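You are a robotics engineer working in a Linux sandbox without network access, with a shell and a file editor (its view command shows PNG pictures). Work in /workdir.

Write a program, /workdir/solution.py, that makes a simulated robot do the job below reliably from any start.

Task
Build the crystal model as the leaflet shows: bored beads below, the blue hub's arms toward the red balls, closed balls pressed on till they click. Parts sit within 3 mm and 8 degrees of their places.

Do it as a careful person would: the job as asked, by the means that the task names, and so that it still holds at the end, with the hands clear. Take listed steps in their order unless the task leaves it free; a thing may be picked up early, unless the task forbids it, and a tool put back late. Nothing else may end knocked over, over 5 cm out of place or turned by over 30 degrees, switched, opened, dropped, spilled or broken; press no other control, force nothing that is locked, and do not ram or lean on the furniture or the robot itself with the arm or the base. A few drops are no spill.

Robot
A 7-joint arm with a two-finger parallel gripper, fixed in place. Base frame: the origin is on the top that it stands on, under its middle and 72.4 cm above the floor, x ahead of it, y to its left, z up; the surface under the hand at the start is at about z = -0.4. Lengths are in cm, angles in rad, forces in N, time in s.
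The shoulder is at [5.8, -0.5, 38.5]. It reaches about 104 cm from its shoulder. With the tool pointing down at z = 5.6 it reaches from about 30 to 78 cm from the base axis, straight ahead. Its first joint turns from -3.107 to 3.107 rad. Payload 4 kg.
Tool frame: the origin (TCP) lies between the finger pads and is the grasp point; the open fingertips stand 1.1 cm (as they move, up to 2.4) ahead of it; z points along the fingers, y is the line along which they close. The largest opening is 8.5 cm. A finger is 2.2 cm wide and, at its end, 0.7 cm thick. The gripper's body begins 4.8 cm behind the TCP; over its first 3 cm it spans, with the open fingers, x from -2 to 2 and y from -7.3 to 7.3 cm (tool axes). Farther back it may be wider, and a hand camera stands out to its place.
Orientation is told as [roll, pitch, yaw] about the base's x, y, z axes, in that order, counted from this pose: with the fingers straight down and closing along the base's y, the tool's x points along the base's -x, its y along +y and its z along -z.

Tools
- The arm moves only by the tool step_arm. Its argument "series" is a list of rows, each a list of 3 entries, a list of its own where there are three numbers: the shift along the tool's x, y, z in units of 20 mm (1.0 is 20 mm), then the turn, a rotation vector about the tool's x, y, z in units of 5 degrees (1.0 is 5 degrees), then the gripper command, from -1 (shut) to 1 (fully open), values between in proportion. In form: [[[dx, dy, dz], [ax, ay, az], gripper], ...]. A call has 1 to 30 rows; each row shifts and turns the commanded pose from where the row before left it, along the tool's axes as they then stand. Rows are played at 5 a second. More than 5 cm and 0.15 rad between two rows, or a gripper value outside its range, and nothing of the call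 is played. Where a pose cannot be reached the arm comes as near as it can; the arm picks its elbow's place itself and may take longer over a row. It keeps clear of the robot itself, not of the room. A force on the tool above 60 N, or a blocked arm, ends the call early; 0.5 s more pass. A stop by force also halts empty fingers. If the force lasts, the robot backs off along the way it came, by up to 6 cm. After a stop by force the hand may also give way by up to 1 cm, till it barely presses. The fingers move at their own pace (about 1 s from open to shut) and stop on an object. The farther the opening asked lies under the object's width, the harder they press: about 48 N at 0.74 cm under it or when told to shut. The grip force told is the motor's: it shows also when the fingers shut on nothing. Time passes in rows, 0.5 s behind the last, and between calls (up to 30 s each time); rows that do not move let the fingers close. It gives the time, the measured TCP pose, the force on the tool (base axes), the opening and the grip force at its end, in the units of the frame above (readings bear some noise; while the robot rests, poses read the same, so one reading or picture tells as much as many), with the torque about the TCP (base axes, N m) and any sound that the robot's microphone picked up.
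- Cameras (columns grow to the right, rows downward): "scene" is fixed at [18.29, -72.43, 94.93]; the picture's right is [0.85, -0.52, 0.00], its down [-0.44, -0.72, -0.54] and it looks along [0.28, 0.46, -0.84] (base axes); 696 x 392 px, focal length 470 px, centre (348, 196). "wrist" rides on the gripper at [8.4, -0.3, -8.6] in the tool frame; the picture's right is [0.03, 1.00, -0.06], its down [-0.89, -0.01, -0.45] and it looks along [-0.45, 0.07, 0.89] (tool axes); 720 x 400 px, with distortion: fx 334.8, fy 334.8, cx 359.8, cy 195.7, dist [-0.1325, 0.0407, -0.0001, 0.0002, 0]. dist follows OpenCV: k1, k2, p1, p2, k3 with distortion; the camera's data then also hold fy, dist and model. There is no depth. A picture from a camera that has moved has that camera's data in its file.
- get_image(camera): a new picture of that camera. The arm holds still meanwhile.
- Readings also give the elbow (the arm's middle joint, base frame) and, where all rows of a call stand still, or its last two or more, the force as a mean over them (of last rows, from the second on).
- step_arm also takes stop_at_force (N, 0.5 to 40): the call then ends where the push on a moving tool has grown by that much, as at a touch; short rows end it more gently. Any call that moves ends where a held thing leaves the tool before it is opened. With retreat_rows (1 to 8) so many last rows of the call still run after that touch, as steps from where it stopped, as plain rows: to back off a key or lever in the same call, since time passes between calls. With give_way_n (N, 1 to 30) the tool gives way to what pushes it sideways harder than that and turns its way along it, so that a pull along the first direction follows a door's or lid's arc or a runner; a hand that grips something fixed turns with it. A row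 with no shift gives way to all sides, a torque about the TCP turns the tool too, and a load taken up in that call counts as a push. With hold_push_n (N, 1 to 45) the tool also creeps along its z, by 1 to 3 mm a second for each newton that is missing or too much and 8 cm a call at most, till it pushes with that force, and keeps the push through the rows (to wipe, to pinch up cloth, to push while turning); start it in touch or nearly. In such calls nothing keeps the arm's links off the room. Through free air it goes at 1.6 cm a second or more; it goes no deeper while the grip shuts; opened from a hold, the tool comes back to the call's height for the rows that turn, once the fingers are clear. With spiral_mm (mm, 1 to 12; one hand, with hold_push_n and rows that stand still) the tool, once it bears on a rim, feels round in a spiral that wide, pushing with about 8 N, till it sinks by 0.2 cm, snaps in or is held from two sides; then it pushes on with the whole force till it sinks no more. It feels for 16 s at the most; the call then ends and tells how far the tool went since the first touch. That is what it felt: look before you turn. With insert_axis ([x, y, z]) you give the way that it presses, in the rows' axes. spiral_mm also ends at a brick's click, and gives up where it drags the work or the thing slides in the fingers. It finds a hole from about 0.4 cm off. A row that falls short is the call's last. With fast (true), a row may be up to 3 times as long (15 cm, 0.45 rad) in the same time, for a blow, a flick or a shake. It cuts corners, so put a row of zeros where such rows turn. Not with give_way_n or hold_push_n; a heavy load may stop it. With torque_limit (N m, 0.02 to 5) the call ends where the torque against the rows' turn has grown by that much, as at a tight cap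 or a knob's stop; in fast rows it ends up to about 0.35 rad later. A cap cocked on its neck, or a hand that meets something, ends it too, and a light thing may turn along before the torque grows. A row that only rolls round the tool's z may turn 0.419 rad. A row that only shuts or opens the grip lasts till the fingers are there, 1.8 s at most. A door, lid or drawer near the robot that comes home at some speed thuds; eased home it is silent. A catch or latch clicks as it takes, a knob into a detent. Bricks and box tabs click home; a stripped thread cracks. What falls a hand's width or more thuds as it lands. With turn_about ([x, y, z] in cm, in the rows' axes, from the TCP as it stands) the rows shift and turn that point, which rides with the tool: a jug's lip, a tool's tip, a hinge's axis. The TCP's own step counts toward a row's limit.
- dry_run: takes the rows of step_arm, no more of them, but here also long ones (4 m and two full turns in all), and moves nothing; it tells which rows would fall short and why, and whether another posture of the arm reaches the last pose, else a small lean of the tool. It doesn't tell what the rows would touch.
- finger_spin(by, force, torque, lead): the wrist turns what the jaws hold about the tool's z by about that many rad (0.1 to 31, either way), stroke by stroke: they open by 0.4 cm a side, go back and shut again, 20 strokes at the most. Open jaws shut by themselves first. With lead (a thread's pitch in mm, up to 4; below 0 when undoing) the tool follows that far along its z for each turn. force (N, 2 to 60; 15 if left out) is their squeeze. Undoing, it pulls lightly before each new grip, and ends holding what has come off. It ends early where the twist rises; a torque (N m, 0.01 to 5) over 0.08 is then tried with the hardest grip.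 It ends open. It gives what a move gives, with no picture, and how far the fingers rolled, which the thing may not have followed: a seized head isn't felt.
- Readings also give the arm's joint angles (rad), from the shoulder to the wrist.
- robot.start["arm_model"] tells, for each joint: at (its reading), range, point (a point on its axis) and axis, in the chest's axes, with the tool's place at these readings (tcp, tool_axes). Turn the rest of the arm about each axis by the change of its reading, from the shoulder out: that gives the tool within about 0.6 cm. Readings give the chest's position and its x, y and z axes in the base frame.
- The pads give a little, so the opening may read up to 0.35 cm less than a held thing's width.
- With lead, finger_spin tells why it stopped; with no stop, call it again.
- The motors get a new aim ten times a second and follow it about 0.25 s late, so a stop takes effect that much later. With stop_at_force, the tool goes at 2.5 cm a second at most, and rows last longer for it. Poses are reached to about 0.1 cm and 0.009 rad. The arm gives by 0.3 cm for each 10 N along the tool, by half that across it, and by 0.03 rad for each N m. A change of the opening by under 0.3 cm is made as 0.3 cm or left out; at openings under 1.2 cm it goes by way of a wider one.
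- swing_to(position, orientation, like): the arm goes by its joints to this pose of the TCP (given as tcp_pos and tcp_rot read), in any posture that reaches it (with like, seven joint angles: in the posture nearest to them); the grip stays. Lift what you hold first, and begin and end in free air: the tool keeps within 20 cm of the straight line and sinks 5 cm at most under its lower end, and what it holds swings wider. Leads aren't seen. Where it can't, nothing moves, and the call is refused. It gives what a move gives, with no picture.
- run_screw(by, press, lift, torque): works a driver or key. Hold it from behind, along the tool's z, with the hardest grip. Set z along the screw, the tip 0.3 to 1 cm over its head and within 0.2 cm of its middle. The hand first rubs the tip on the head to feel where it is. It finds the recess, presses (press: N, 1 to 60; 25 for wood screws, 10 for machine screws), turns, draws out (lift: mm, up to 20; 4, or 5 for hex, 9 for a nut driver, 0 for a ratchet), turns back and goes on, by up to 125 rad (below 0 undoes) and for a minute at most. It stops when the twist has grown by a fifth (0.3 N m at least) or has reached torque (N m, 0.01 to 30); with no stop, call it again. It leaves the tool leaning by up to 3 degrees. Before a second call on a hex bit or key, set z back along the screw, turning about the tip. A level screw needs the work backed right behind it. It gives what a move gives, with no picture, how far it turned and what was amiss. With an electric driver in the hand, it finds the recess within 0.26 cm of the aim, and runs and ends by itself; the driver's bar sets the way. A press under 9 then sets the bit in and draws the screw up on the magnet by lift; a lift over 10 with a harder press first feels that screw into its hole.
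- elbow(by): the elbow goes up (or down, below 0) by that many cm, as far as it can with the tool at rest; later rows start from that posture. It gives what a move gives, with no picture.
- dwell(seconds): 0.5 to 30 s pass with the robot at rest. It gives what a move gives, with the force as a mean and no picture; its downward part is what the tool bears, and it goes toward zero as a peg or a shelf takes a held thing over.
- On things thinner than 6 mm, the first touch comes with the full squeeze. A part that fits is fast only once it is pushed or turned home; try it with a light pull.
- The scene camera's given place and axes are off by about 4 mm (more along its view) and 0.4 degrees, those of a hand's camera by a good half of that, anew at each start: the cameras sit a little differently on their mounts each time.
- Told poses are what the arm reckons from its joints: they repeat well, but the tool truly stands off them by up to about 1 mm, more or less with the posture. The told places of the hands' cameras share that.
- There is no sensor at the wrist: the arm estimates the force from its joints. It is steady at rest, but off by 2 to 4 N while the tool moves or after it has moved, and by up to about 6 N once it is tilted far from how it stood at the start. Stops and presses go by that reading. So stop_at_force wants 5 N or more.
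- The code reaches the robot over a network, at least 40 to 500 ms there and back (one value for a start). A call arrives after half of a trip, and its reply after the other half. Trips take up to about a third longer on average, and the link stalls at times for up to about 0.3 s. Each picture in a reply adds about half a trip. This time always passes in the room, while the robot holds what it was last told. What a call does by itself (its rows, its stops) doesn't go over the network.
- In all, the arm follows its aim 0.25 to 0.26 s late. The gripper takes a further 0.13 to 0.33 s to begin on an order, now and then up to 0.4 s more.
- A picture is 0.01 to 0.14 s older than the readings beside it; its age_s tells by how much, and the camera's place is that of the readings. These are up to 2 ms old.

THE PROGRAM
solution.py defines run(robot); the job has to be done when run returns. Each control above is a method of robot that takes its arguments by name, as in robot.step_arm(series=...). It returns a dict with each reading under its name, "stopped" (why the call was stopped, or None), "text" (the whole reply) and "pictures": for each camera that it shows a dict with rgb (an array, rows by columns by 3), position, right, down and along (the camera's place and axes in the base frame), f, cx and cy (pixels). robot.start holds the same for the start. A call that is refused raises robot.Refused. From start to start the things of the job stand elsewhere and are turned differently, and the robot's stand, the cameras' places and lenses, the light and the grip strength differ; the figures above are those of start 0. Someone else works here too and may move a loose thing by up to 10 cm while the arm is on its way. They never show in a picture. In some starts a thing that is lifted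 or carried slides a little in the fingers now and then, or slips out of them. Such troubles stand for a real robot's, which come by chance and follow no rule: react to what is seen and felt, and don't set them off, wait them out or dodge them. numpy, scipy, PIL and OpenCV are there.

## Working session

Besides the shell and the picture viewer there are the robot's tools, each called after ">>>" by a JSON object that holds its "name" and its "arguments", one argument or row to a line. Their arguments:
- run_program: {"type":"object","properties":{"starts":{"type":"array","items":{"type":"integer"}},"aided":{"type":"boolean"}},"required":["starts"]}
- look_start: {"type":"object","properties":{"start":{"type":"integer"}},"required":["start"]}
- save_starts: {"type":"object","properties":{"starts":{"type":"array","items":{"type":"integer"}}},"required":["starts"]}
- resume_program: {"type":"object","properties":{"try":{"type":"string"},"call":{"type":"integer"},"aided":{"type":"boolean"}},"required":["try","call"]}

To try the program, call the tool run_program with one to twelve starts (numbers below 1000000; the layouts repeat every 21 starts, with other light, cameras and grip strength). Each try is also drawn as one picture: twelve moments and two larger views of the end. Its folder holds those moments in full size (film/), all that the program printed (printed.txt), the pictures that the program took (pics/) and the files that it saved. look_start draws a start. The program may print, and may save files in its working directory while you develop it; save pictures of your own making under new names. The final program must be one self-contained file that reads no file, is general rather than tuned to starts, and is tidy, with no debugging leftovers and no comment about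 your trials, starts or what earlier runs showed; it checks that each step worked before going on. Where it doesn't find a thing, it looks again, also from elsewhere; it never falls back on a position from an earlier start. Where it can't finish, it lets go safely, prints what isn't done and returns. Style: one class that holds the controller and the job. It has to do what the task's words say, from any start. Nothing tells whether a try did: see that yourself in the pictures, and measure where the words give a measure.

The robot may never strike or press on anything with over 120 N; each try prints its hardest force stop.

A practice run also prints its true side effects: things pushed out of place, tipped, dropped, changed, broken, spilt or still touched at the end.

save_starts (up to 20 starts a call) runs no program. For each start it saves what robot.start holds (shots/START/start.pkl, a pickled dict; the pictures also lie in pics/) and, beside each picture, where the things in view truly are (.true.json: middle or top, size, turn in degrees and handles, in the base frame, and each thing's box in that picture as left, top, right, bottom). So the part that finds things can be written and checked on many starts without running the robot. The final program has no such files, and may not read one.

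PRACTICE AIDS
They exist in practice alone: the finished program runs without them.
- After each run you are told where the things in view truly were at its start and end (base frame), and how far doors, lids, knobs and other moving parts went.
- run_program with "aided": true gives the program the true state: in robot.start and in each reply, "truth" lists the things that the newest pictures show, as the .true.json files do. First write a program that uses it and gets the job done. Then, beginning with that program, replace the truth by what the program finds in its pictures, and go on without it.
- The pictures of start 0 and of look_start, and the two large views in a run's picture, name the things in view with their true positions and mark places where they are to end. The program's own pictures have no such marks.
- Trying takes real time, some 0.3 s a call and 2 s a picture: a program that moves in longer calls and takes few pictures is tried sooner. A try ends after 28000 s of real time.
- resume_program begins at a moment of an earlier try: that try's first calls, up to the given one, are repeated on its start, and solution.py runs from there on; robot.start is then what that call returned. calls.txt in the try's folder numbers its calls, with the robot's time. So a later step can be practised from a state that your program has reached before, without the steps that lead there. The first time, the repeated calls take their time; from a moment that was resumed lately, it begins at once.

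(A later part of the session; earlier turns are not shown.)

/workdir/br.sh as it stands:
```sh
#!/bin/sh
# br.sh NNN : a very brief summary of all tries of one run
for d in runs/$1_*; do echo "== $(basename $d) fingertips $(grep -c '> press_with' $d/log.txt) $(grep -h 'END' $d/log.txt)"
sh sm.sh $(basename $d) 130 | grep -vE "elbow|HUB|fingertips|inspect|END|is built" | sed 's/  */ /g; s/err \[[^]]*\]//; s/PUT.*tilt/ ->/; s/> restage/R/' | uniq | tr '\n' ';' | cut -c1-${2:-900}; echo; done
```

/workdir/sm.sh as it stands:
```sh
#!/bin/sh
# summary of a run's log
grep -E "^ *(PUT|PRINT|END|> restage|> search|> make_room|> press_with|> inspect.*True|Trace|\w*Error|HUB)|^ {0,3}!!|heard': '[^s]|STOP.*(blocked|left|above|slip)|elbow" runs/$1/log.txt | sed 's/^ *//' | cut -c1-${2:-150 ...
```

>>> {"name": "run_program", "arguments": {
  "starts": [211,213,214,216,219,220,223,224],
  "aided": true
}}

```text
start 211: the program ran to its end; ended at 926 s after 610 calls; force stops 0; side effects: none; picture: runs/024_start211/film.png
truly, at the start (base frame, cm): crystal model base middle [37.0, -28.3, 6.4], turned -6.0 degrees; green bead middle [11.6, -32.4, 0.7], turned 131.0 degrees; green bead middle [20.3, -22.1, 1.9], turned -47.0 degrees; green bead middle [27.5, -40.3, 0.7], turned 73.0 degrees; green bead middle [38.5, -40.6, 0.7], turned -156.0 degrees; red bead middle [5.7, -39.5, 0.5], turned 177.0 degrees; blue hub middle [55.3, -43.5, 2.8], turned -98.0 degrees; green ball middle [0.0, -26.6, 2.0], turned 145.0 degrees; green ball middle [6.7, -16.6, 2.0], turned 118.0 degrees; green ball middle [47.1, -33.4, 0.8], turned -86.0 degrees; green ball middle [71.5, -42.2, 0.8], turned -180.0 degrees; red ball middle [15.2, -16.7, 1.8], turned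 -119.0 degrees; red ball middle [0.8, -37.2, 0.6], turned -165.0 degrees; red ball middle [79.6, -33.6, 0.6], turned 82.0 degrees; red ball middle [58.9, -37.2, 1.8], turned -142.0 degrees; red ball middle [54.4, -19.9, 0.6], turned 63.0 degrees
truly, at the end (base frame, cm): crystal model base middle [37.0, -28.2, 6.4], turned -6.0 degrees; green bead middle [42.5, -23.8, 3.6], turned -176.0 degrees; green bead middle [41.4, -33.8, 3.6], turned -55.0 degrees; green bead middle [31.5, -32.6, 3.6], turned 107.0 degrees; green bead middle [32.5, -22.8, 3.6], turned -139.0 degrees; red bead middle [37.0, -28.3, 3.6], turned -121.0 degrees; blue hub middle [36.9, -28.2, 8.5], turned -96.0 degrees; green ball middle [32.5, -22.7, 13.6], turned -153.0 degrees; green ball middle [41.4, -33.7, 13.6], turned -169.0 degrees; green ball middle [42.5, -23.8, 13.6], turned -143.0 degrees; green ball middle [31.5, -32.7, 13.6], turned 155.0 degrees; red ball middle [42.0, -28.8, 8.6], turned -115.0 degrees; red ball middle [36.5, -33.2, 8.6], turned -12.0 degrees; red ball middle [37.0, -28.2, 13.6], turned 68.0 degrees; red ball middle [32.0, -27.7, 8.6], turned 149.0 degrees; red ball middle [37.5, -23.3, 8.6], turned 63.0 degrees
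The model is built.

start 213: the program ran to its end; ended at 1197 s after 910 calls; force stops 0; side effects: none; picture: runs/024_start213/film.png
truly, at the start (base frame, cm): crystal model base middle [26.5, 28.6, 7.1], turned 102.0 degrees; green bead middle [28.8, 3.2, 2.6], turned -144.0 degrees; green bead middle [16.5, 11.1, 1.4], turned -79.0 degrees; green bead middle [39.1, -6.9, 1.4], turned -39.0 degrees; green bead middle [23.8, -3.9, 2.6], turned 104.0 degrees; red bead middle [38.9, 4.8, 1.2], turned -166.0 degrees; blue hub middle [40.6, 53.9, 3.5], turned -111.0 degrees; green ball middle [31.5, 16.8, 1.5], turned 95.0 degrees; green ball middle [39.9, 23.7, 1.5], turned 5.0 degrees; green ball middle [34.2, 52.0, 2.7], turned -73.0 degrees; green ball middle [42.2, 40.1, 1.5], turned -171.0 degrees; red ball middle [36.4, 13.0, 2.5], turned -62.0 degrees; red ball middle [23.8, 64.3, 2.5], turned 125.0 degrees; red ball middle [27.9, 73.4, 1.3], turned 4.0 degrees; red ball middle [28.7, 41.9, 2.5], turned 130.0 degrees; red ball middle [19.0, 68.0, 1.3], turned 29.0 degrees
truly, at the end (base frame, cm): crystal model base middle [26.5, 28.6, 7.1], turned 102.0 degrees; green bead middle [30.3, 34.6, 4.3], turned -115.0 degrees; green bead middle [32.5, 24.9, 4.3], turned 151.0 degrees; green bead middle [20.6, 32.4, 4.3], turned 60.0 degrees; green bead middle [22.7, 22.7, 4.3], turned 127.0 degrees; red bead middle [26.5, 28.6, 4.3], turned -143.0 degrees; blue hub middle [26.5, 28.6, 9.2], turned -76.0 degrees; green ball middle [31.5, 16.8, 1.5], turned 95.0 degrees; green ball middle [39.9, 23.7, 1.5], turned 5.0 degrees; green ball middle [34.2, 52.0, 2.7], turned -73.0 degrees; green ball middle [42.2, 40.1, 1.5], turned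 -171.0 degrees; red ball middle [36.4, 13.1, 2.5], turned -63.0 degrees; red ball middle [25.4, 33.5, 9.3], turned 78.0 degrees; red ball middle [21.6, 27.5, 9.3], turned -64.0 degrees; red ball middle [31.4, 29.7, 9.3], turned 113.0 degrees; red ball middle [39.8, 32.7, 1.3], turned -30.0 degrees
Not done: a part is not where it was; no red ball on the rod at (0, -5); no red ball on th

start 214: the program ran to its end; ended at 644 s after 536 calls; force stops 0; side effects: none; picture: runs/024_start214/film.png
truly, at the start (base frame, cm): crystal model base middle [59.3, -18.1, 6.4], turned 26.0 degrees; green bead middle [35.6, -29.5, 0.8], turned 23.0 degrees; green bead middle [34.3, -5.6, 0.8], turned 31.0 degrees; green bead middle [26.1, -28.8, 0.8], turned -120.0 degrees; green bead middle [58.3, -0.5, 0.8], turned 22.0 degrees; red bead middle [44.6, -27.6, 0.6], turned 26.0 degrees; blue hub middle [76.5, -14.7, 4.0], turned -158.0 degrees; green ball middle [18.9, -30.8, 0.8], turned 34.0 degrees; green ball middle [15.7, -25.3, 0.8], turned 105.0 degrees; green ball middle [94.1, -16.2, 0.8], turned -143.0 degrees; green ball middle [67.8, 0.1, 0.8], turned 58.0 degrees; red ball middle [40.1, -4.4, 0.6], turned 167.0 degrees; red ball middle [38.1, -22.1, 1.8], turned -25.0 degrees; red ball middle [74.2, -8.1, 1.8], turned -1.0 degrees; red ball middle [98.4, -7.0, 0.6], turned -62.0 degrees; red ball middle [47.8, -1.3, 0.6], turned 149.0 degrees
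truly, at the end (base frame, cm): crystal model base middle [59.3, -18.1, 6.4], turned 26.0 degrees; green bead middle [52.5, -15.8, 3.6], turned 51.0 degrees; green bead middle [65.9, -20.3, 3.6], turned 92.0 degrees; green bead middle [57.0, -24.7, 3.6], turned -111.0 degrees; green bead middle [61.6, -11.3, 3.6], turned 26.0 degrees; red bead middle [59.3, -18.1, 3.6], turned 29.0 degrees; blue hub middle [59.2, -18.1, 8.5], turned -155.0 degrees; green ball middle [52.6, -15.8, 13.7], turned 89.0 degrees; green ball middle [57.0, -24.8, 13.7], turned 150.0 degrees; green ball middle [66.0, -20.4, 13.7], turned -28.0 degrees; green ball middle [61.6, -11.4, 13.7], turned 59.0 degrees; red ball middle [61.5, -22.6, 8.7], turned 133.0 degrees; red ball middle [54.8, -20.3, 8.7], turned -118.0 degrees; red ball middle [63.8, -15.9, 8.7], turned 57.0 degrees; red ball middle [59.3, -18.1, 13.7], turned 12.0 degrees; red ball middle [57.1, -13.6, 8.7], turned 117.0 degrees
The model is built.

start 216: the program ran to its end; ended at 689 s after 550 calls; force stops 0; side effects: none; picture: runs/024_start216/film.png
truly, at the start (base frame, cm): crystal model base middle [48.7, -14.3, 6.3], turned -173.0 degrees; green bead middle [5.6, -28.0, 0.7], turned -123.0 degrees; green bead middle [24.3, -9.4, 0.7], turned 165.0 degrees; green bead middle [30.3, -32.0, 0.7], turned -63.0 degrees; green bead middle [61.7, -28.3, 0.7], turned 162.0 degrees; red bead middle [35.6, -23.9, 0.4], turned -125.0 degrees; blue hub middle [79.4, -5.1, 2.7], turned -140.0 degrees; green ball middle [72.2, -11.0, 1.9], turned 95.0 degrees; green ball middle [23.1, -26.0, 1.9], turned -150.0 degrees; green ball middle [66.8, -4.1, 0.7], turned -161.0 degrees; green ball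 middle [68.7, -24.8, 0.7], turned -122.0 degrees; red ball middle [49.3, -28.8, 0.5], turned 131.0 degrees; red ball middle [11.6, -33.4, 0.5], turned -111.0 degrees; red ball middle [33.7, -7.0, 0.5], turned -100.0 degrees; red ball middle [24.8, -20.5, 1.7], turned 72.0 degrees; red ball middle [88.6, -13.3, 0.5], turned 154.0 degrees
truly, at the end (base frame, cm): crystal model base middle [48.7, -14.3, 6.3], turned -173.0 degrees; green bead middle [44.3, -19.9, 3.5], turned -58.0 degrees; green bead middle [43.1, -10.0, 3.5], turned -173.0 degrees; green bead middle [54.2, -18.7, 3.5], turned -5.0 degrees; green bead middle [53.0, -8.7, 3.5], turned -169.0 degrees; red bead middle [48.6, -14.3, 3.5], turned -96.0 degrees; blue hub middle [48.7, -14.3, 8.4], turned -173.0 degrees; green ball middle [44.3, -19.9, 13.5], turned 83.0 degrees; green ball middle [54.2, -18.7, 13.5], turned -116.0 degrees; green ball middle [53.0, -8.8, 13.5], turned -168.0 degrees; green ball middle [43.1, -10.0, 13.5], turned -115.0 degrees; red ball middle [53.6, -13.7, 8.6], turned 147.0 degrees; red ball middle [49.3, -19.3, 8.6], turned -83.0 degrees; red ball middle [48.1, -9.4, 8.6], turned -166.0 degrees; red ball middle [43.7, -14.9, 8.6], turned 137.0 degrees; red ball middle [48.7, -14.3, 13.6], turned 145.0 degrees
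The model is built.

start 219: the program ran to its end; ended at 692 s after 586 calls; force stops 0; side effects: none; picture: runs/024_start219/film.png
truly, at the start (base frame, cm): crystal model base middle [49.2, -27.1, 6.4], turned -24.0 degrees; green bead middle [20.4, -33.6, 0.8], turned -136.0 degrees; green bead middle [27.3, -13.0, 0.8], turned 173.0 degrees; green bead middle [64.5, -24.6, 0.8], turned -14.0 degrees; green bead middle [87.2, -33.8, 0.8], turned -27.0 degrees; red bead middle [65.8, -34.3, 1.7], turned 64.0 degrees; blue hub middle [72.7, -51.4, 2.8], turned 11.0 degrees; green ball middle [5.1, -24.0, 0.8], turned 66.0 degrees; green ball middle [64.5, -40.2, 2.0], turned 164.0 degrees; green ball middle [53.5, -46.6, 0.8], turned 99.0 degrees; green ball middle [27.7, -21.4, 2.0], turned -15.0 degrees; red ball middle [31.8, -25.4, 1.8], turned 55.0 degrees; red ball middle [6.5, -32.0, 0.6], turned -29.0 degrees; red ball middle [58.7, -48.4, 0.6], turned 176.0 degrees; red ball middle [85.4, -47.4, 0.6], turned 176.0 degrees; red ball middle [48.1, -43.3, 0.6], turned 102.0 degrees
truly, at the end (base frame, cm): crystal model base middle [49.1, -27.1, 6.4], turned -24.0 degrees; green bead middle [51.7, -33.7, 3.6], turned -81.0 degrees; green bead middle [42.6, -29.7, 3.6], turned -178.0 degrees; green bead middle [46.6, -20.5, 3.6], turned -7.0 degrees; green bead middle [55.7, -24.5, 3.6], turned -42.0 degrees; red bead middle [49.1, -27.0, 3.6], turned 59.0 degrees; blue hub middle [49.1, -27.1, 8.5], turned 67.0 degrees; green ball middle [55.7, -24.5, 13.7], turned 131.0 degrees; green ball middle [42.5, -29.6, 13.7], turned 162.0 degrees; green ball middle [46.6, -20.5, 13.7], turned 118.0 degrees; green ball middle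 [51.7, -33.7, 13.7], turned -6.0 degrees; red ball middle [44.6, -25.1, 8.7], turned 86.0 degrees; red ball middle [53.7, -29.1, 8.7], turned 32.0 degrees; red ball middle [47.1, -31.6, 8.7], turned 125.0 degrees; red ball middle [49.1, -27.1, 13.7], turned 174.0 degrees; red ball middle [51.2, -22.5, 8.7], turned 60.0 degrees
The model is built.

start 220: the program ran to its end; ended at 3555 s after 3500 calls; force stops 0; side effects: none; picture: runs/024_start220/film.png
truly, at the start (base frame, cm): crystal model base middle [42.6, -36.3, 6.4], turned 158.0 degrees; green bead middle [1.4, -34.5, 0.8], turned 177.0 degrees; green bead middle [9.8, -39.4, 0.8], turned -13.0 degrees; green bead middle [35.7, -18.4, 0.8], turned 35.0 degrees; green bead middle [60.5, -48.3, 0.8], turned 108.0 degrees; red bead middle [20.8, -38.4, 0.6], turned -143.0 degrees; blue hub middle [77.2, -46.5, 4.0], turned 77.0 degrees; green ball middle [22.3, -21.4, 2.1], turned 83.0 degrees; green ball middle [22.9, -15.8, 0.9], turned -124.0 degrees; green ball middle [58.4, -42.0, 2.1], turned 177.0 degrees; green ball middle [58.7, -33.0, 2.1], turned -69.0 degrees; red ball middle [-0.3, -27.5, 0.6], turned 118.0 degrees; red ball middle [13.5, -31.8, 1.8], turned -101.0 degrees; red ball middle [84.9, -44.8, 0.6], turned 116.0 degrees; red ball middle [72.3, -49.8, 0.6], turned -122.0 degrees; red ball middle [69.1, -27.6, 0.6], turned -49.0 degrees
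truly, at the end (base frame, cm): crystal model base middle [42.6, -36.3, 6.4], turned 159.0 degrees; green bead middle [49.1, -33.4, 3.6], turned -109.0 degrees; green bead middle [36.1, -39.0, 3.6], turned 14.0 degrees; green bead middle [45.4, -42.7, 3.6], turned 96.0 degrees; green bead middle [39.8, -29.8, 3.6], turned 102.0 degrees; red bead middle [42.5, -36.2, 3.6], turned -96.0 degrees; blue hub middle [42.5, -36.3, 8.6], turned 160.0 degrees; green ball middle [57.4, -24.8, 0.9], turned 27.0 degrees; green ball middle [22.9, -15.8, 0.9], turned -124.0 degrees; green ball middle [58.4, -42.0, 2.1], turned 177.0 degrees; green ball middle [58.7, -33.0, 2.1], turned -69.0 degrees; red ball middle [37.9, -34.4, 8.7], turned 162.0 degrees; red ball middle [13.5, -31.8, 1.8], turned -101.0 degrees; red ball middle [40.7, -40.9, 8.7], turned -174.0 degrees; red ball middle [47.2, -38.1, 8.7], turned -108.0 degrees; red ball middle [44.4, -31.6, 8.7], turned -101.0 degrees
Not done: no grasp reaches a red part; no red ball on the rod at (0, 0); no green ball on

start 223: the program ran to its end; ended at 908 s after 608 calls; force stops 0; side effects: none; picture: runs/024_start223/film.png
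truly, at the start (base frame, cm): crystal model base middle [52.8, -17.0, 7.0], turned -52.0 degrees; green bead middle [41.1, -0.4, 1.3], turned -90.0 degrees; green bead middle [15.4, -30.9, 1.3], turned 25.0 degrees; green bead middle [48.0, -4.3, 1.3], turned 114.0 degrees; green bead middle [67.9, -3.0, 2.5], turned 105.0 degrees; red bead middle [35.8, -3.6, 1.1], turned 90.0 degrees; blue hub middle [82.1, -2.1, 4.6], turned 62.0 degrees; green ball middle [30.6, -29.1, 1.4], turned -78.0 degrees; green ball middle [36.5, -24.2, 1.4], turned 133.0 degrees; green ball middle [77.9, 6.3, 2.6], turned 114.0 degrees; green ball middle [81.9, -16.7, 1.4], turned -116.0 degrees; red ball middle [10.0, -26.4, 1.2], turned 180.0 degrees; red ball middle [57.0, 2.7, 1.2], turned 33.0 degrees; red ball middle [73.6, -16.7, 1.2], turned 131.0 degrees; red ball middle [67.7, -17.4, 1.2], turned 178.0 degrees; red ball middle [66.6, 4.1, 2.4], turned 75.0 degrees
truly, at the end (base frame, cm): crystal model base middle [52.7, -17.0, 7.0], turned -53.0 degrees; green bead middle [45.8, -16.0, 4.2], turned -117.0 degrees; green bead middle [59.8, -17.9, 4.2], turned 90.0 degrees; green bead middle [53.6, -10.0, 4.2], turned 80.0 degrees; green bead middle [51.8, -24.0, 4.2], turned 80.0 degrees; red bead middle [52.7, -17.0, 4.2], turned 71.0 degrees; blue hub middle [52.7, -17.0, 9.1], turned 38.0 degrees; green ball middle [45.7, -16.1, 14.2], turned -50.0 degrees; green ball middle [53.7, -10.0, 14.2], turned 159.0 degrees; green ball middle [59.8, -17.9, 14.2], turned 92.0 degrees; green ball middle [51.8, -24.0, 14.2], turned -137.0 degrees; red ball middle [55.8, -21.0, 9.2], turned 1.0 degrees; red ball middle [56.7, -13.9, 9.2], turned 40.0 degrees; red ball middle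 [49.7, -13.0, 9.2], turned 123.0 degrees; red ball middle [52.7, -17.0, 14.2], turned 117.0 degrees; red ball middle [48.8, -20.0, 9.2], turned 111.0 degrees
The model is built.

start 224: the program ran to its end; ended at 689 s after 573 calls; force stops 0; side effects: none; picture: runs/024_start224/film.png
truly, at the start (base frame, cm): crystal model base middle [53.0, 6.9, 7.0], turned 41.0 degrees; green bead middle [53.4, -8.8, 1.4], turned 45.0 degrees; green bead middle [32.5, -10.5, 2.6], turned 87.0 degrees; green bead middle [44.2, -13.5, 1.4], turned 169.0 degrees; green bead middle [80.0, 28.6, 2.6], turned -109.0 degrees; red bead middle [41.8, 16.1, 1.2], turned -76.0 degrees; blue hub middle [60.1, 27.5, 2.1], turned -9.0 degrees; green ball middle [37.3, 4.6, 2.7], turned 137.0 degrees; green ball middle [39.0, -17.9, 1.5], turned 125.0 degrees; green ball middle [71.4, 30.1, 2.7], turned -6.0 degrees; green ball middle [81.9, 39.4, 1.5], turned -111.0 degrees; red ball middle [30.3, 6.9, 1.3], turned -141.0 degrees; red ball middle [32.3, -15.1, 2.5], turned 6.0 degrees; red ball middle [91.6, 22.3, 1.3], turned -144.0 degrees; red ball middle [62.9, 17.0, 2.5], turned 155.0 degrees; red ball middle [74.9, 12.5, 1.3], turned -109.0 degrees
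truly, at the end (base frame, cm): crystal model base middle [53.0, 6.9, 7.0], turned 41.0 degrees; green bead middle [53.4, 14.0, 4.2], turned 101.0 degrees; green bead middle [52.5, -0.1, 4.2], turned 109.0 degrees; green bead middle [45.9, 7.5, 4.2], turned -159.0 degrees; green bead middle [60.1, 6.4, 4.2], turned -130.0 degrees; red bead middle [53.0, 6.9, 4.2], turned -109.0 degrees; blue hub middle [53.0, 6.9, 9.2], turned -139.0 degrees; green ball middle [45.9, 7.4, 14.3], turned 139.0 degrees; green ball middle [53.5, 14.0, 14.3], turned 169.0 degrees; green ball middle [52.5, -0.1, 14.3], turned -31.0 degrees; green ball middle [60.0, 6.5, 14.3], turned -132.0 degrees; red ball middle [49.2, 3.7, 9.3], turned -147.0 degrees; red ball middle [56.3, 3.2, 9.3], turned 92.0 degrees; red ball middle [53.0, 6.9, 14.3], turned -72.0 degrees; red ball middle [56.8, 10.2, 9.3], turned -155.0 degrees; red ball middle [49.7, 10.7, 9.3], turned -81.0 degrees
The model is built.
```

```bash
cd /workdir && sh br.sh 024 700
```

```text
== 024_start211 fingertips 2  END built 15 cpu 31
R <red [ 15.17 -16.63 1.71] n9 hole None d0 f1>; -> 0;R <red [ 79.55 -33.65 0.5 ] n5 hole None d0 f1>; -> 0;R <green [ 6.65 -16.61 1.97] n10 hole None d0 f1>; -> 0;R <green [ 47.14 -33.38 0.77] n10 hole 76 d0 f1>; -> 102;R <green [ 14.7 -39.33 0.8 ] n2 hole 76 d0 f2>; -> 102;R <green [ 14.6 -39.26 0.75] n2 hole 75 d0 f3>; -> 77;R <green [ 15.01 -39.79 0.84] n2 hole 100 d0 f4>; -> 0;

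== 024_start213 fingertips 0  END built 9 cpu 54
!! a part is not where it was;R <green [16.47 11.1 1.42] n4 hole 4 d0 f1>;!! a part is not where it was;R <green [23.87 -3.99 2.54] n7 hole 7 d0 f1>; -> 0;R <green [17.17 18.09 1.2 ] n2 hole 102 d0 f1>;> make_room <green [17.17 18.09 1.2 ] n2 hole 102 d0 f1>;!! a part does not show well enough;R <green [16.87 18.17 1.45] n2 hole 68 d0 f2>;!! a part is not where it was;R <green [17.13 18.19 1.35] n6 hole 70 d0 f3>; -> 72;R <green [39.94 32.62 1.28] n4 hole 105 d0 f4>; -> 0;!! a part is not where it was;R <red [27.98 73.54 1.1 ] n2 hole None d0 f1>; -> 0;!! a red ball does not go on its rod; -> 102;!! a part is not where it was;> search red;!! a part is not where it was;> search red;!! a part 

== 024_start214 fingertips 2  END built 15 cpu 30
R <green [34.29 -5.56 0.88] n8 hole 86 d0 f1>;PUT <green [59.91 -2.47 0.5 ] n1 hole 2 d0 f1> ;R <red [98.32 -6.89 0.58] n4 hole None d0 f1>; -> 0;R <green [ 94.09 -16.16 0.73] n7 hole None d0 f1>; -> 0;

== 024_start216 fingertips 0  END built 15 cpu 32
R <green [ 30.27 -31.87 0.85] n7 hole 50 d0 f1>; -> 0;!! a part is not where it was;R <red [ 88.52 -13.34 0.46] n5 hole None d0 f1>; -> 0;

== 024_start219 fingertips 3  END built 15 cpu 32
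R <green [ 87.26 -33.88 0.73] n2 hole 1 d0 f1>; -> 0;R <blue [ 72.79 -51.48 2.6 ] n4 hole None d0 f1>; -> 0;R <red [ 85.5 -47.49 0.48] n6 hole None d0 f1>; -> 0;

== 024_start220 fingertips 0  END built 10 cpu 427
!! the fingers missed the part;R <blue [ 77.43 -46.48 3.86] n3 hole None d0 f1>; -> 0;R <red [ 13.48 -31.8 1.86] n3 hole None d0 f1>;> make_room <red [ 13.48 -31.8 1.86] n3 hole None d0 f1>;R <red [ 13.43 -31.8 1.78] n10 hole None d0 f0>;R <green [ 22.31 -21.47 1.98] n10 hole None d0 f0>; -> 0;R <red [ 13.48 -31.8 1.86] n3 hole None d0 f2>;> make_room <red [ 13.48 -31.8 1.86] n3 hole None d0 f2>;R <red [ 13.44 -31.81 1.79] n10 hole None d0 f0>;R <green [ 20.01 -40.06 0.79] n3 hole None d0 f0>; -> 0;R <red [ 13.48 -31.8 1.86] n3 hole None d0 f3>;> make_room <red [ 13.48 -31.8 1.86] n3 hole None d0 f3>;R <red [ 13.43 -31.81 1.8 ] n10 hole None d0 f0>;R <green [ 19.97 -40.08 0.81] n3 hole None 

== 024_start223 fingertips 3  END built 15 cpu 34
!! a red ball does not go on its rod; -> 71;R <red [45.08 0.07 1.21] n7 hole 103 d0 f2>; -> 0;

== 024_start224 fingertips 2  END built 15 cpu 34
R <blue [60.13 27.48 2.07] n8 hole None d0 f1>; -> 0;R <red [91.67 22.25 1.09] n4 hole None d0 f1>; -> 0;R <green [81.94 39.41 1.23] n4 hole None d0 f1>; -> 0;
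```

```bash
cd /workdir; ls; wc -l src/*.py; cat build.sh stub.py; cat br.sh sm.sh lg.sh
```

```text
__pycache__
br.sh
build.sh
cam.py
core.py
data
dev.py
ds.py
ed.py
exp.py
hand.py
job1.py
job2.py
lg.sh
mkholes.py
mont.py
pics
runs
shots
sm.sh
solution.py
src
src_v1
start0
stub.py
t1.py
t10.py
t11.py
t12.py
t13.py
t14.py
t15.py
t2.py
t3.py
t4.py
t5.py
t6.py
t7.py
t8.py
t9.py
t9b.py
tab.py
tab2.py
ts.py
tv.py
tv2.py
v
  128 src/a_head.py
  233 src/b_vision.py
  323 src/c_find.py
  197 src/d_arm.py
  755 src/e_builder.py
 1636 total
cat /workdir/src/*.py > /workdir/core.py
import sys
sys.path.insert(0,'/workdir')
import dev
def run(robot):
    dev.main(robot)
#!/bin/sh
# br.sh NNN : a very brief summary of all tries of one run
for d in runs/$1_*; do echo "== $(basename $d) fingertips $(grep -c '> press_with' $d/log.txt) $(grep -h 'END' $d/log.txt)"
sh sm.sh $(basename $d) 130 | grep -vE "elbow|HUB|fingertips|inspect|END|is built" | sed 's/  */ /g; s/err \[[^]]*\]//; s/PUT.*tilt/ ->/; s/> restage/R/' | uniq | tr '\n' ';' | cut -c1-${2:-900}; echo; done
#!/bin/sh
# summary of a run's log
grep -E "^ *(PUT|PRINT|END|> restage|> search|> make_room|> press_with|> inspect.*True|Trace|\w*Error|HUB)|^ {0,3}!!|heard': '[^s]|STOP.*(blocked|left|above|slip)|elbow" runs/$1/log.txt | sed 's/^ *//' | cut -c1-${2:-150}
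#!/bin/sh
# lg.sh RUN FROM TO : the log between two call numbers
awk -v a="#$2" -v b="#$3" '$1==a{on=1} on{print} $1==b{exit}' runs/$1/log.txt | grep -E '^ *(#|>|<|!!|[A-Z])' | grep -vE '> (measure_load|track_base|settle|stance|next_part|hover)|< hover|img' | sed 's/^ *//; s/, / /g; s/STOP stopped in/STOP/' | cut -c1-${4:-135}
```

```bash
cd /workdir; cat src/a_head.py src/b_vision.py
```

```text
"""Builds the perovskite cell: threads the beads and the hub, then clicks the closed balls on.

Lengths are in cm and angles in rad. Heights of things count from the table top.
"""
from contextlib import suppress
from itertools import combinations, islice, product
from types import SimpleNamespace as Record

import cv2
import numpy as np
from numpy.linalg import norm
from scipy.optimize import least_squares
from scipy.spatial.transform import Rotation

UP, LEVEL = np.array([0.0, 0.0, 1.0]), np.array([1.0, 1.0, 0.0])

# The kit.
RADIUS = {"red": 1.5, "green": 1.7, "blue": 1.25}
FLAT = 0.12
STEADY_TILTS = [0.2, 1.28, 1.8]  # Set down at other tilts, a ball is apt to roll.
HUB_HALF, HUB_ARM, ARM_RADIUS = 3.58, 3.32, 0.35
SLEEVE_RADIUS, SLEEVE_FLAT = 0.6, np.pi / 8
PLATE_HALF, PLATE_TOP, ROD_RADIUS = 8.5, 1.8, 0.3
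CENTRE = (0, 0)
CORNERS = [(5, 5), (-5, 5), (-5, -5), (5, -5)]
SIDES = [(5, 0), (0, 5), (-5, 0), (0, -5)]
LOW, MIDDLE, HIGH = 4.4, 9.4, 14.4
TIP = {rod: MIDDLE if rod in SIDES else HIGH for rod in [CENTRE] + CORNERS + SIDES}
BOARD_HALF, BOARD_TOP = (12.5, 7.5), 1.2
PEGS = list(product((-9, -3, 3, 9), (-3.6, 3.6)))
LEAFLET_WIDTH, LEAFLET_LENGTH, LEAFLET_SLOPE = 42.0, 30.0, 1.08

# The leaflet's steps: colour, kind, rod, final height of the part's middle.
PLACES = [(colour, kind, rod, height) for colour, kind, rods, height in [
    ("red", "bead", [CENTRE], LOW),
    ("green", "bead", CORNERS, LOW),
    ("blue", "hub", [CENTRE], MIDDLE),
    ("red", "ball", SIDES, MIDDLE),
    ("red", "ball", [CENTRE], HIGH),
    ("green", "ball", CORNERS, HIGH),
] for rod in rods]

# The robot.
TOOL_DOWN = np.diag([-1.0, 1.0, -1.0])
SHOULDER = np.array([6.0, 0.0, 38.5])
UPPER_ARM, FOREARM, HAND_LENGTH, FULL_GAP = 42.1, 31.4, 31.0, 8.5
SHUT_TIPS = np.array([0.0, 0.0, 2.4])
ROW_SHIFT, ROW_TURN = 4.0, 0.135

# How far ahead of the TCP a part is held, and how high above the hub's middle.
GRIP_DEPTH, SLEEVE_GRIP = 1.15, 2.75
# A bead is let go when its rod's tip is this far behind the TCP; it slides the rest of the way.
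THROAT = 4.5
# How far the fingers stand off a part's width to take it and to let it go on a rod.
OPENING, RELEASE = 1.4, 0.8


# ---------------------------------------------------------------- geometry

def unit(v):
    v = np.asarray(v, float)
    return v / np.maximum(norm(v, axis=-1, keepdims=True), 1e-12)


def wrap(a, period=2 * np.pi):
    return (a + period / 2) % period - period / 2


def angle(a, b):
    return np.arccos(np.clip(np.sum(unit(a) * unit(b), axis=-1), -1, 1))


def heading(a):
    """The level unit vector at this angle from the base's x."""
    return np.stack([np.cos(a), np.sin(a), np.zeros(np.shape(a))], axis=-1)


def bearing(v):
    return np.arctan2(v[..., 1], v[..., 0])


def turn(vector):
    return Rotation.from_rotvec(vector).as_matrix()


def turn_vector(matrix):
    return Rotation.from_matrix(matrix).as_rotvec()


def shortest_turn(a, b):
    """The rotation vector that takes direction a to direction b."""
    return unit(np.cross(a, b)) * angle(a, b)[..., None]


def across(axis):
    """Two unit vectors square to the axis and to each other."""
    first = unit(np.cross(axis, [0.3137, 0.9492, 0.0251]))
    return first, np.cross(axis, first)


def circle(axis, count):
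    """Unit vectors evenly round an axis, or round each of several."""
    first, second = across(axis)
    a = np.arange(count)[:, None] * 2 * np.pi / count
    return np.cos(a) * first[..., None, :] + np.sin(a) * second[..., None, :]


def globe(count):
    """Unit vectors spread evenly over all directions."""
    k = np.arange(count) + 0.5
    z = 1 - 2 * k / count
    return heading(k * np.pi * (3 - 5 ** 0.5)) * np.sqrt(1 - z * z)[:, None] + z[:, None] * UP


def climb(score, start, steps, halvings=5):
    """Pattern search for the highest score; score takes a stack of parameter rows."""
    best, steps = np.array(start, float), np.array(steps, float)
    moves = np.array([m for m in product((0, -1, 1), repeat=len(best)) if np.abs(m).sum() <= 2])
    for _ in range(60):
        scores = score(best + moves * steps)
        k = int(np.argmax(scores))
        best = best + moves[k] * steps
        if k == 0:
            steps, halvings = steps / 2, halvings - 1
            if halvings < 0:
                break
    return best, float(scores[k])


# ---------------------------------------------------------------- pictures

def white_gains(picture):
    """Channel gains that make the bright, pale parts of a picture grey."""
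    pixels = np.asarray(picture["rgb"], float)[::3, ::3].reshape(-1, 3) + 1
    top = pixels.max(axis=1)
    pale = pixels[(pixels.min(axis=1) > 0.62 * top) & (top < 252)]
    if len(pale) < 100:
        return np.ones(3)
    white = np.median(pale[pale.sum(axis=1) >= np.percentile(pale.sum(axis=1), 60)], axis=0)
    return white.mean() / white


def make_view(picture, gains):
    """A picture with its camera and with a mask for each colour of the kit."""
    rgb = (np.asarray(picture["rgb"]) * gains).astype(np.float32)
    level = np.log(cv2.GaussianBlur(rgb, (0, 0), 0.8) + 6)
    red, blue = level[..., 0] - level[..., 1], level[..., 2] - level[..., 1]
    grey = np.sqrt(rgb @ np.float32([0.3, 0.55, 0.15]) + 5)
    shade = grey / np.percentile(grey[::4, ::4], 85)
    warmth = red - blue - np.percentile((red - blue)[shade > 0.85], 35)
    masks = {
        "green": (red < -0.3) & (blue < -0.03),
        "red": (red > 0.62) & (red - blue > 0.35),
        "blue": (blue > 0.3) & (blue - red > 0.55),
        "wood": (warmth > 0.15) & (red > 0) & (red < 0.62) & (shade > 0.5),
        "dark": shade < 0.78,
    }
    axes = Rotation.from_matrix([picture["right"], picture["down"], picture["along"]]).as_matrix()
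    position = np.array(picture["position"], float)
    matrix = np.array([[picture["f"], 0, picture["cx"]],
                       [0, picture.get("fy", picture["f"]), picture["cy"]], [0, 0, 1]], float)
    return Record(rgb=rgb, grey=grey, masks={name: mask.astype(np.float32) for name, mask in masks.items()},
                  free=np.ones(rgb.shape[:2], np.float32), f=matrix[0, 0], matrix=matrix,
                  dist=np.array(picture.get("dist", np.zeros(5)), float),
                  told=(position, axes), position=position, axes=axes, swell=-0.2)


def correct_mount(view, error):
    """Moves the view's camera from its told pose by an error as calibrate gives it."""
    position, axes = view.told
    view.position, view.axes, view.swell = position + error[:3] @ axes, turn(error[3:6]) @ axes, error[6]


def project(view, points):
    q = (np.asarray(points, float) - view.position) @ view.axes.T
    depth = np.maximum(q[..., 2], 1e-3)
    x, y = np.clip(q[..., 0] / depth, -4, 4), np.clip(q[..., 1] / depth, -4, 4)
    k1, k2, p1, p2, k3 = view.dist
    r2 = np.minimum(x * x + y * y, 4)
    scale = 1 + r2 * (k1 + r2 * (k2 + r2 * k3))
    u = x * scale + 2 * p1 * x * y + p2 * (r2 + 2 * x * x)
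    v = y * scale + 2 * p2 * x * y + p1 * (r2 + 2 * y * y)
    return np.stack([u, v], axis=-1) * np.diag(view.matrix)[:2] + view.matrix[:2, 2]


def rays(view, pixels):
    pixels = np.asarray(pixels, float)
    flat = cv2.undistortPointsIter(pixels.reshape(-1, 1, 2), view.matrix, view.dist,
                                   None, None, (3, 30, 1e-8)).reshape(-1, 2)
    return unit(np.c_[flat, np.ones(len(flat))] @ view.axes).reshape(*pixels.shape[:-1], 3)


def at_height(view, ray, z):
    """Where rays from the camera come down to a height."""
    return view.position + ray * ((z - view.position[2]) / np.minimum(ray[..., 2:], -1e-3))


def sample(image, pixels, border=cv2.BORDER_CONSTANT):
    grid = np.asarray(pixels, np.float32)
    flat = grid.reshape(-1, 2)
    rows = np.resize(flat, (-(-len(flat) // 256), 256, 2))
    values = cv2.remap(image, rows, None, cv2.INTER_LINEAR, borderMode=border)
    return values.reshape(-1, *image.shape[2:])[:len(flat)].reshape(grid.shape[:-1] + image.shape[2:])


def in_sight(view, points):
    """Whether points fall inside the picture and beside the hand."""
    return sample(view.free, project(view, points)) > 0.99


def meet(origins, directions):
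    """The point nearest to several lines."""
    squares = np.eye(3) - directions[..., :, None] * directions[..., None, :]
    return np.linalg.solve(squares.sum(axis=0) + 1e-9 * np.eye(3),
                           (squares @ origins[..., None]).sum(axis=0))[..., 0]


def fit_circle(points, tolerance):
    """Middle, radius and inlier count of the circle that passes most of the points."""
    if len(points) < 16:
        return np.zeros(2), 0.0, 0
    rows, squares = np.c_[2 * points, np.ones(len(points))], np.sum(points ** 2, axis=1)
    picks = np.random.default_rng(0).integers(len(points), size=(80, 3))
    trials = np.linalg.solve(rows[picks] + 1e-7 * np.eye(3), squares[picks][..., None])[..., 0]

    def misses(c):
        radius = np.sqrt(np.abs(c[..., 2] + np.sum(c[..., :2] ** 2, axis=-1)))
        return np.abs(norm(points - c[..., None, :2], axis=-1) - radius[..., None]), radius

    best = trials[np.argmin(np.minimum(misses(trials)[0], tolerance).sum(axis=1))]
    for _ in range(4):
        weight = np.clip(1 - (misses(best)[0] / (1.5 * tolerance)) ** 2, 1e-4, 1)
        best = np.linalg.lstsq(rows * weight[:, None], squares * weight, rcond=None)[0]
    miss, radius = misses(best)
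    return best[:2], float(radius), int(np.sum(miss < tolerance))


def mask_circle(view, colour, pixels, radii, spokes, size):
    """The circle on which the spokes leave the colour's mask."""
    inside = sample(view.masks[colour], pixels) > 0.5
    leaves = inside[:, :-1] & ~inside[:, 1:] & (sample(view.free, pixels[:, 1:]) > 0.99)
    edges, valid = radii[::-1][np.argmax(leaves[:, ::-1], axis=1)], leaves.any(axis=1)
    return fit_circle((spokes * edges[:, None])[valid], 0.9 + 0.02 * size)


def contrast_circle(view, colour, pixels, radii, spokes, size):
    """The nearby circle of highest contrast; the sheen on a ball's rim hides its colour there."""
    colours, inside = sample(view.rgb, pixels), sample(view.masks[colour], pixels)
    contrast = np.log1p(norm(np.roll(colours, 4, axis=1) - np.roll(colours, -4, axis=1), axis=2) / 15)
    contrast *= np.roll(sample(view.free, pixels) * (1 - 0.7 * inside), -8, axis=1)
    contrast *= inside[:, radii < 0.85 * size].max(axis=1, keepdims=True)
    steps = np.linspace(-1, 1, 13) * 0.16 * size
    trials = np.array(list(product(steps, steps, steps[3:] + size)))
    along = trials[:, :2] @ spokes.T
    edges = along + np.sqrt(trials[:, 2:] ** 2 - np.sum(trials[:, :2] ** 2, axis=1, keepdims=True) + along ** 2)
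    cells = np.clip(np.round((edges - radii[0]) / (radii[1] - radii[0])).astype(int), 4, len(radii) - 9)
    best = trials[np.argmax(contrast[np.arange(len(spokes)), cells].sum(axis=1))]
    return best[:2], best[2], len(spokes)


def edge_circle(view, colour, pixels, radii, spokes, size):
    """The circle through the steepest point of each spoke, to a fraction of a pixel."""
    inside, free = sample(view.masks[colour], pixels) > 0.5, sample(view.free, pixels) > 0.99
    light = cv2.GaussianBlur(sample(view.rgb, pixels) ** 2.2, (9, 1), 2.0)
    slope = norm(np.gradient(light, axis=1), axis=2) * (np.abs(radii - size) < 2.3)
    peak = np.maximum(slope - 0.7 * slope.max(axis=1, keepdims=True), 0) + 1e-9
    valid = (inside[:, (radii > 0.75 * size - 2) & (radii < size)].any(axis=1)
             & ~inside[:, np.searchsorted(radii, size + 3.5)] & free[:, np.abs(radii - size) < 2.3].all(axis=1))
    return fit_circle((spokes * (peak @ radii / peak.sum(axis=1))[:, None])[valid], 0.45)


def fit_sphere(view, colour, ray, size):
    """Fits the outline of a ball, from a rough direction and a rough radius in pixels."""
    spokes = heading(np.arange(90) * 2 * np.pi / 90)[:, :2]
    for stage in (mask_circle, mask_circle, contrast_circle, edge_circle, edge_circle):
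        if stage is contrast_circle and (size < 14 or colour == "blue"):
            continue
        plane, reach = np.array(across(ray)), max(5.0, 0.45 * size)
        radii = size + np.arange(-reach, reach, 0.25)
        pixels = project(view, view.position + ray * view.f + (spokes @ plane)[:, None] * radii[:, None])
        middle, size, hits = stage(view, colour, pixels, radii, spokes, size)
        if hits < 12 or not 3 < size < 150 or norm(middle) > 2 * size:
            return None
        ray = unit(ray * view.f + middle @ plane)
    distance = RADIUS[colour] * np.hypot(view.f, size) / (size - view.swell)
    return Record(view=view, colour=colour, ray=ray, size=size, rim=hits / len(spokes),
                  distance=distance, centre=view.position + ray * distance)


def sphere_near(view, colour, centre):
    """The outline of a ball that is expected about here, or None."""
    offset = centre - view.position
    size = view.f * RADIUS[colour] / np.sqrt(max(offset @ offset - RADIUS[colour] ** 2, 1.0))
    found = fit_sphere(view, colour, unit(offset), size)
    if found and abs(found.size - size) < 0.15 * size + 0.5 and angle(found.ray, offset) * view.f < size:
        return found
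    return None


def find_spheres(view, colour):
    """All round patches of a colour."""
    mask = cv2.morphologyEx(view.masks[colour].astype(np.uint8), cv2.MORPH_OPEN, np.ones((2, 2)))
    mask = cv2.morphologyEx(mask, cv2.MORPH_CLOSE, np.ones((9, 9) if colour == "blue" else (3, 3)))
    outlines = cv2.findContours(mask, cv2.RETR_EXTERNAL, cv2.CHAIN_APPROX_SIMPLE)[0]
    for outline in outlines:
        cv2.fillPoly(mask, [cv2.convexHull(outline) if colour == "blue" else outline], 1)
    depth = cv2.distanceTransform(mask, cv2.DIST_L2, 5)
    found = []
    for _ in range(60):
        _, size, _, pixel = cv2.minMaxLoc(depth)
        if not 3 < size < 200:
            break
        cv2.circle(depth, pixel, int(1.3 * size + 1), 0, -1)
        ray = rays(view, pixel)
        ball = fit_sphere(view, colour, ray, size * (ray @ view.axes[2]) ** 0.7)
        if ball and ball.rim > 0.3 and all(angle(ball.ray, b.ray) * view.f > 0.5 * b.size for b in found):
            found.append(ball)
    return found


def group_sightings(sightings):
    """Gathers sightings from several views that agree on one ball."""
    groups = []
    for seen in sorted(sightings, key=lambda s: -s.size * s.rim):
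        for group in groups:
            if group[0].colour != seen.colour or any(s.view is seen.view for s in group):
                continue
            both = group + [seen]
            centre = centre_of(both)
            if all(norm(np.cross(centre - s.view.position, s.ray)) < 0.7
                   and abs(norm(centre - s.view.position) / s.distance - 1) < 0.1 for s in both):
                group.append(seen)
                break
        else:
            groups.append([seen])
    return groups


def centre_of(sightings):
    """The middle of a ball from its directions and, more weakly, its apparent sizes."""
    weights = [(np.eye(3) - 0.998 * np.outer(s.ray, s.ray)) * (s.rim / s.distance) ** 2 for s in sightings]
    return np.linalg.solve(sum(weights), sum(w @ s.centre for w, s in zip(weights, sightings)))


def calibrate(groups):
    """The hand camera's error (shift, turn, swell of outlines in pixels) that makes all views agree."""
    def misses(error):
        terms = [error / [0.25, 0.25, 0.25, 0.005, 0.005, 0.005, 0.3]]
        spin = turn(error[3:6])
        for group in groups:
            origins = np.array([s.view.told[0] + error[:3] @ s.view.told[1] for s in group])
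            aims = np.array([s.view.axes @ s.ray @ spin @ s.view.told[1] for s in group])
            offsets = meet(origins, aims) - origins
            f, radius = group[0].view.f, RADIUS[group[0].colour]
            sizes = f * radius / np.sqrt(np.sum(offsets ** 2, axis=1) - radius ** 2)
            terms.append((unit(offsets) - aims).ravel() * f / 0.3)
            terms.append((sizes + error[6] - [s.size for s in group]) / 0.2)
        return np.concatenate(terms)

    return least_squares(misses, np.zeros(7), loss="soft_l1", x_scale=[1, 1, 1, 0.02, 0.02, 0.02, 1]).x
```

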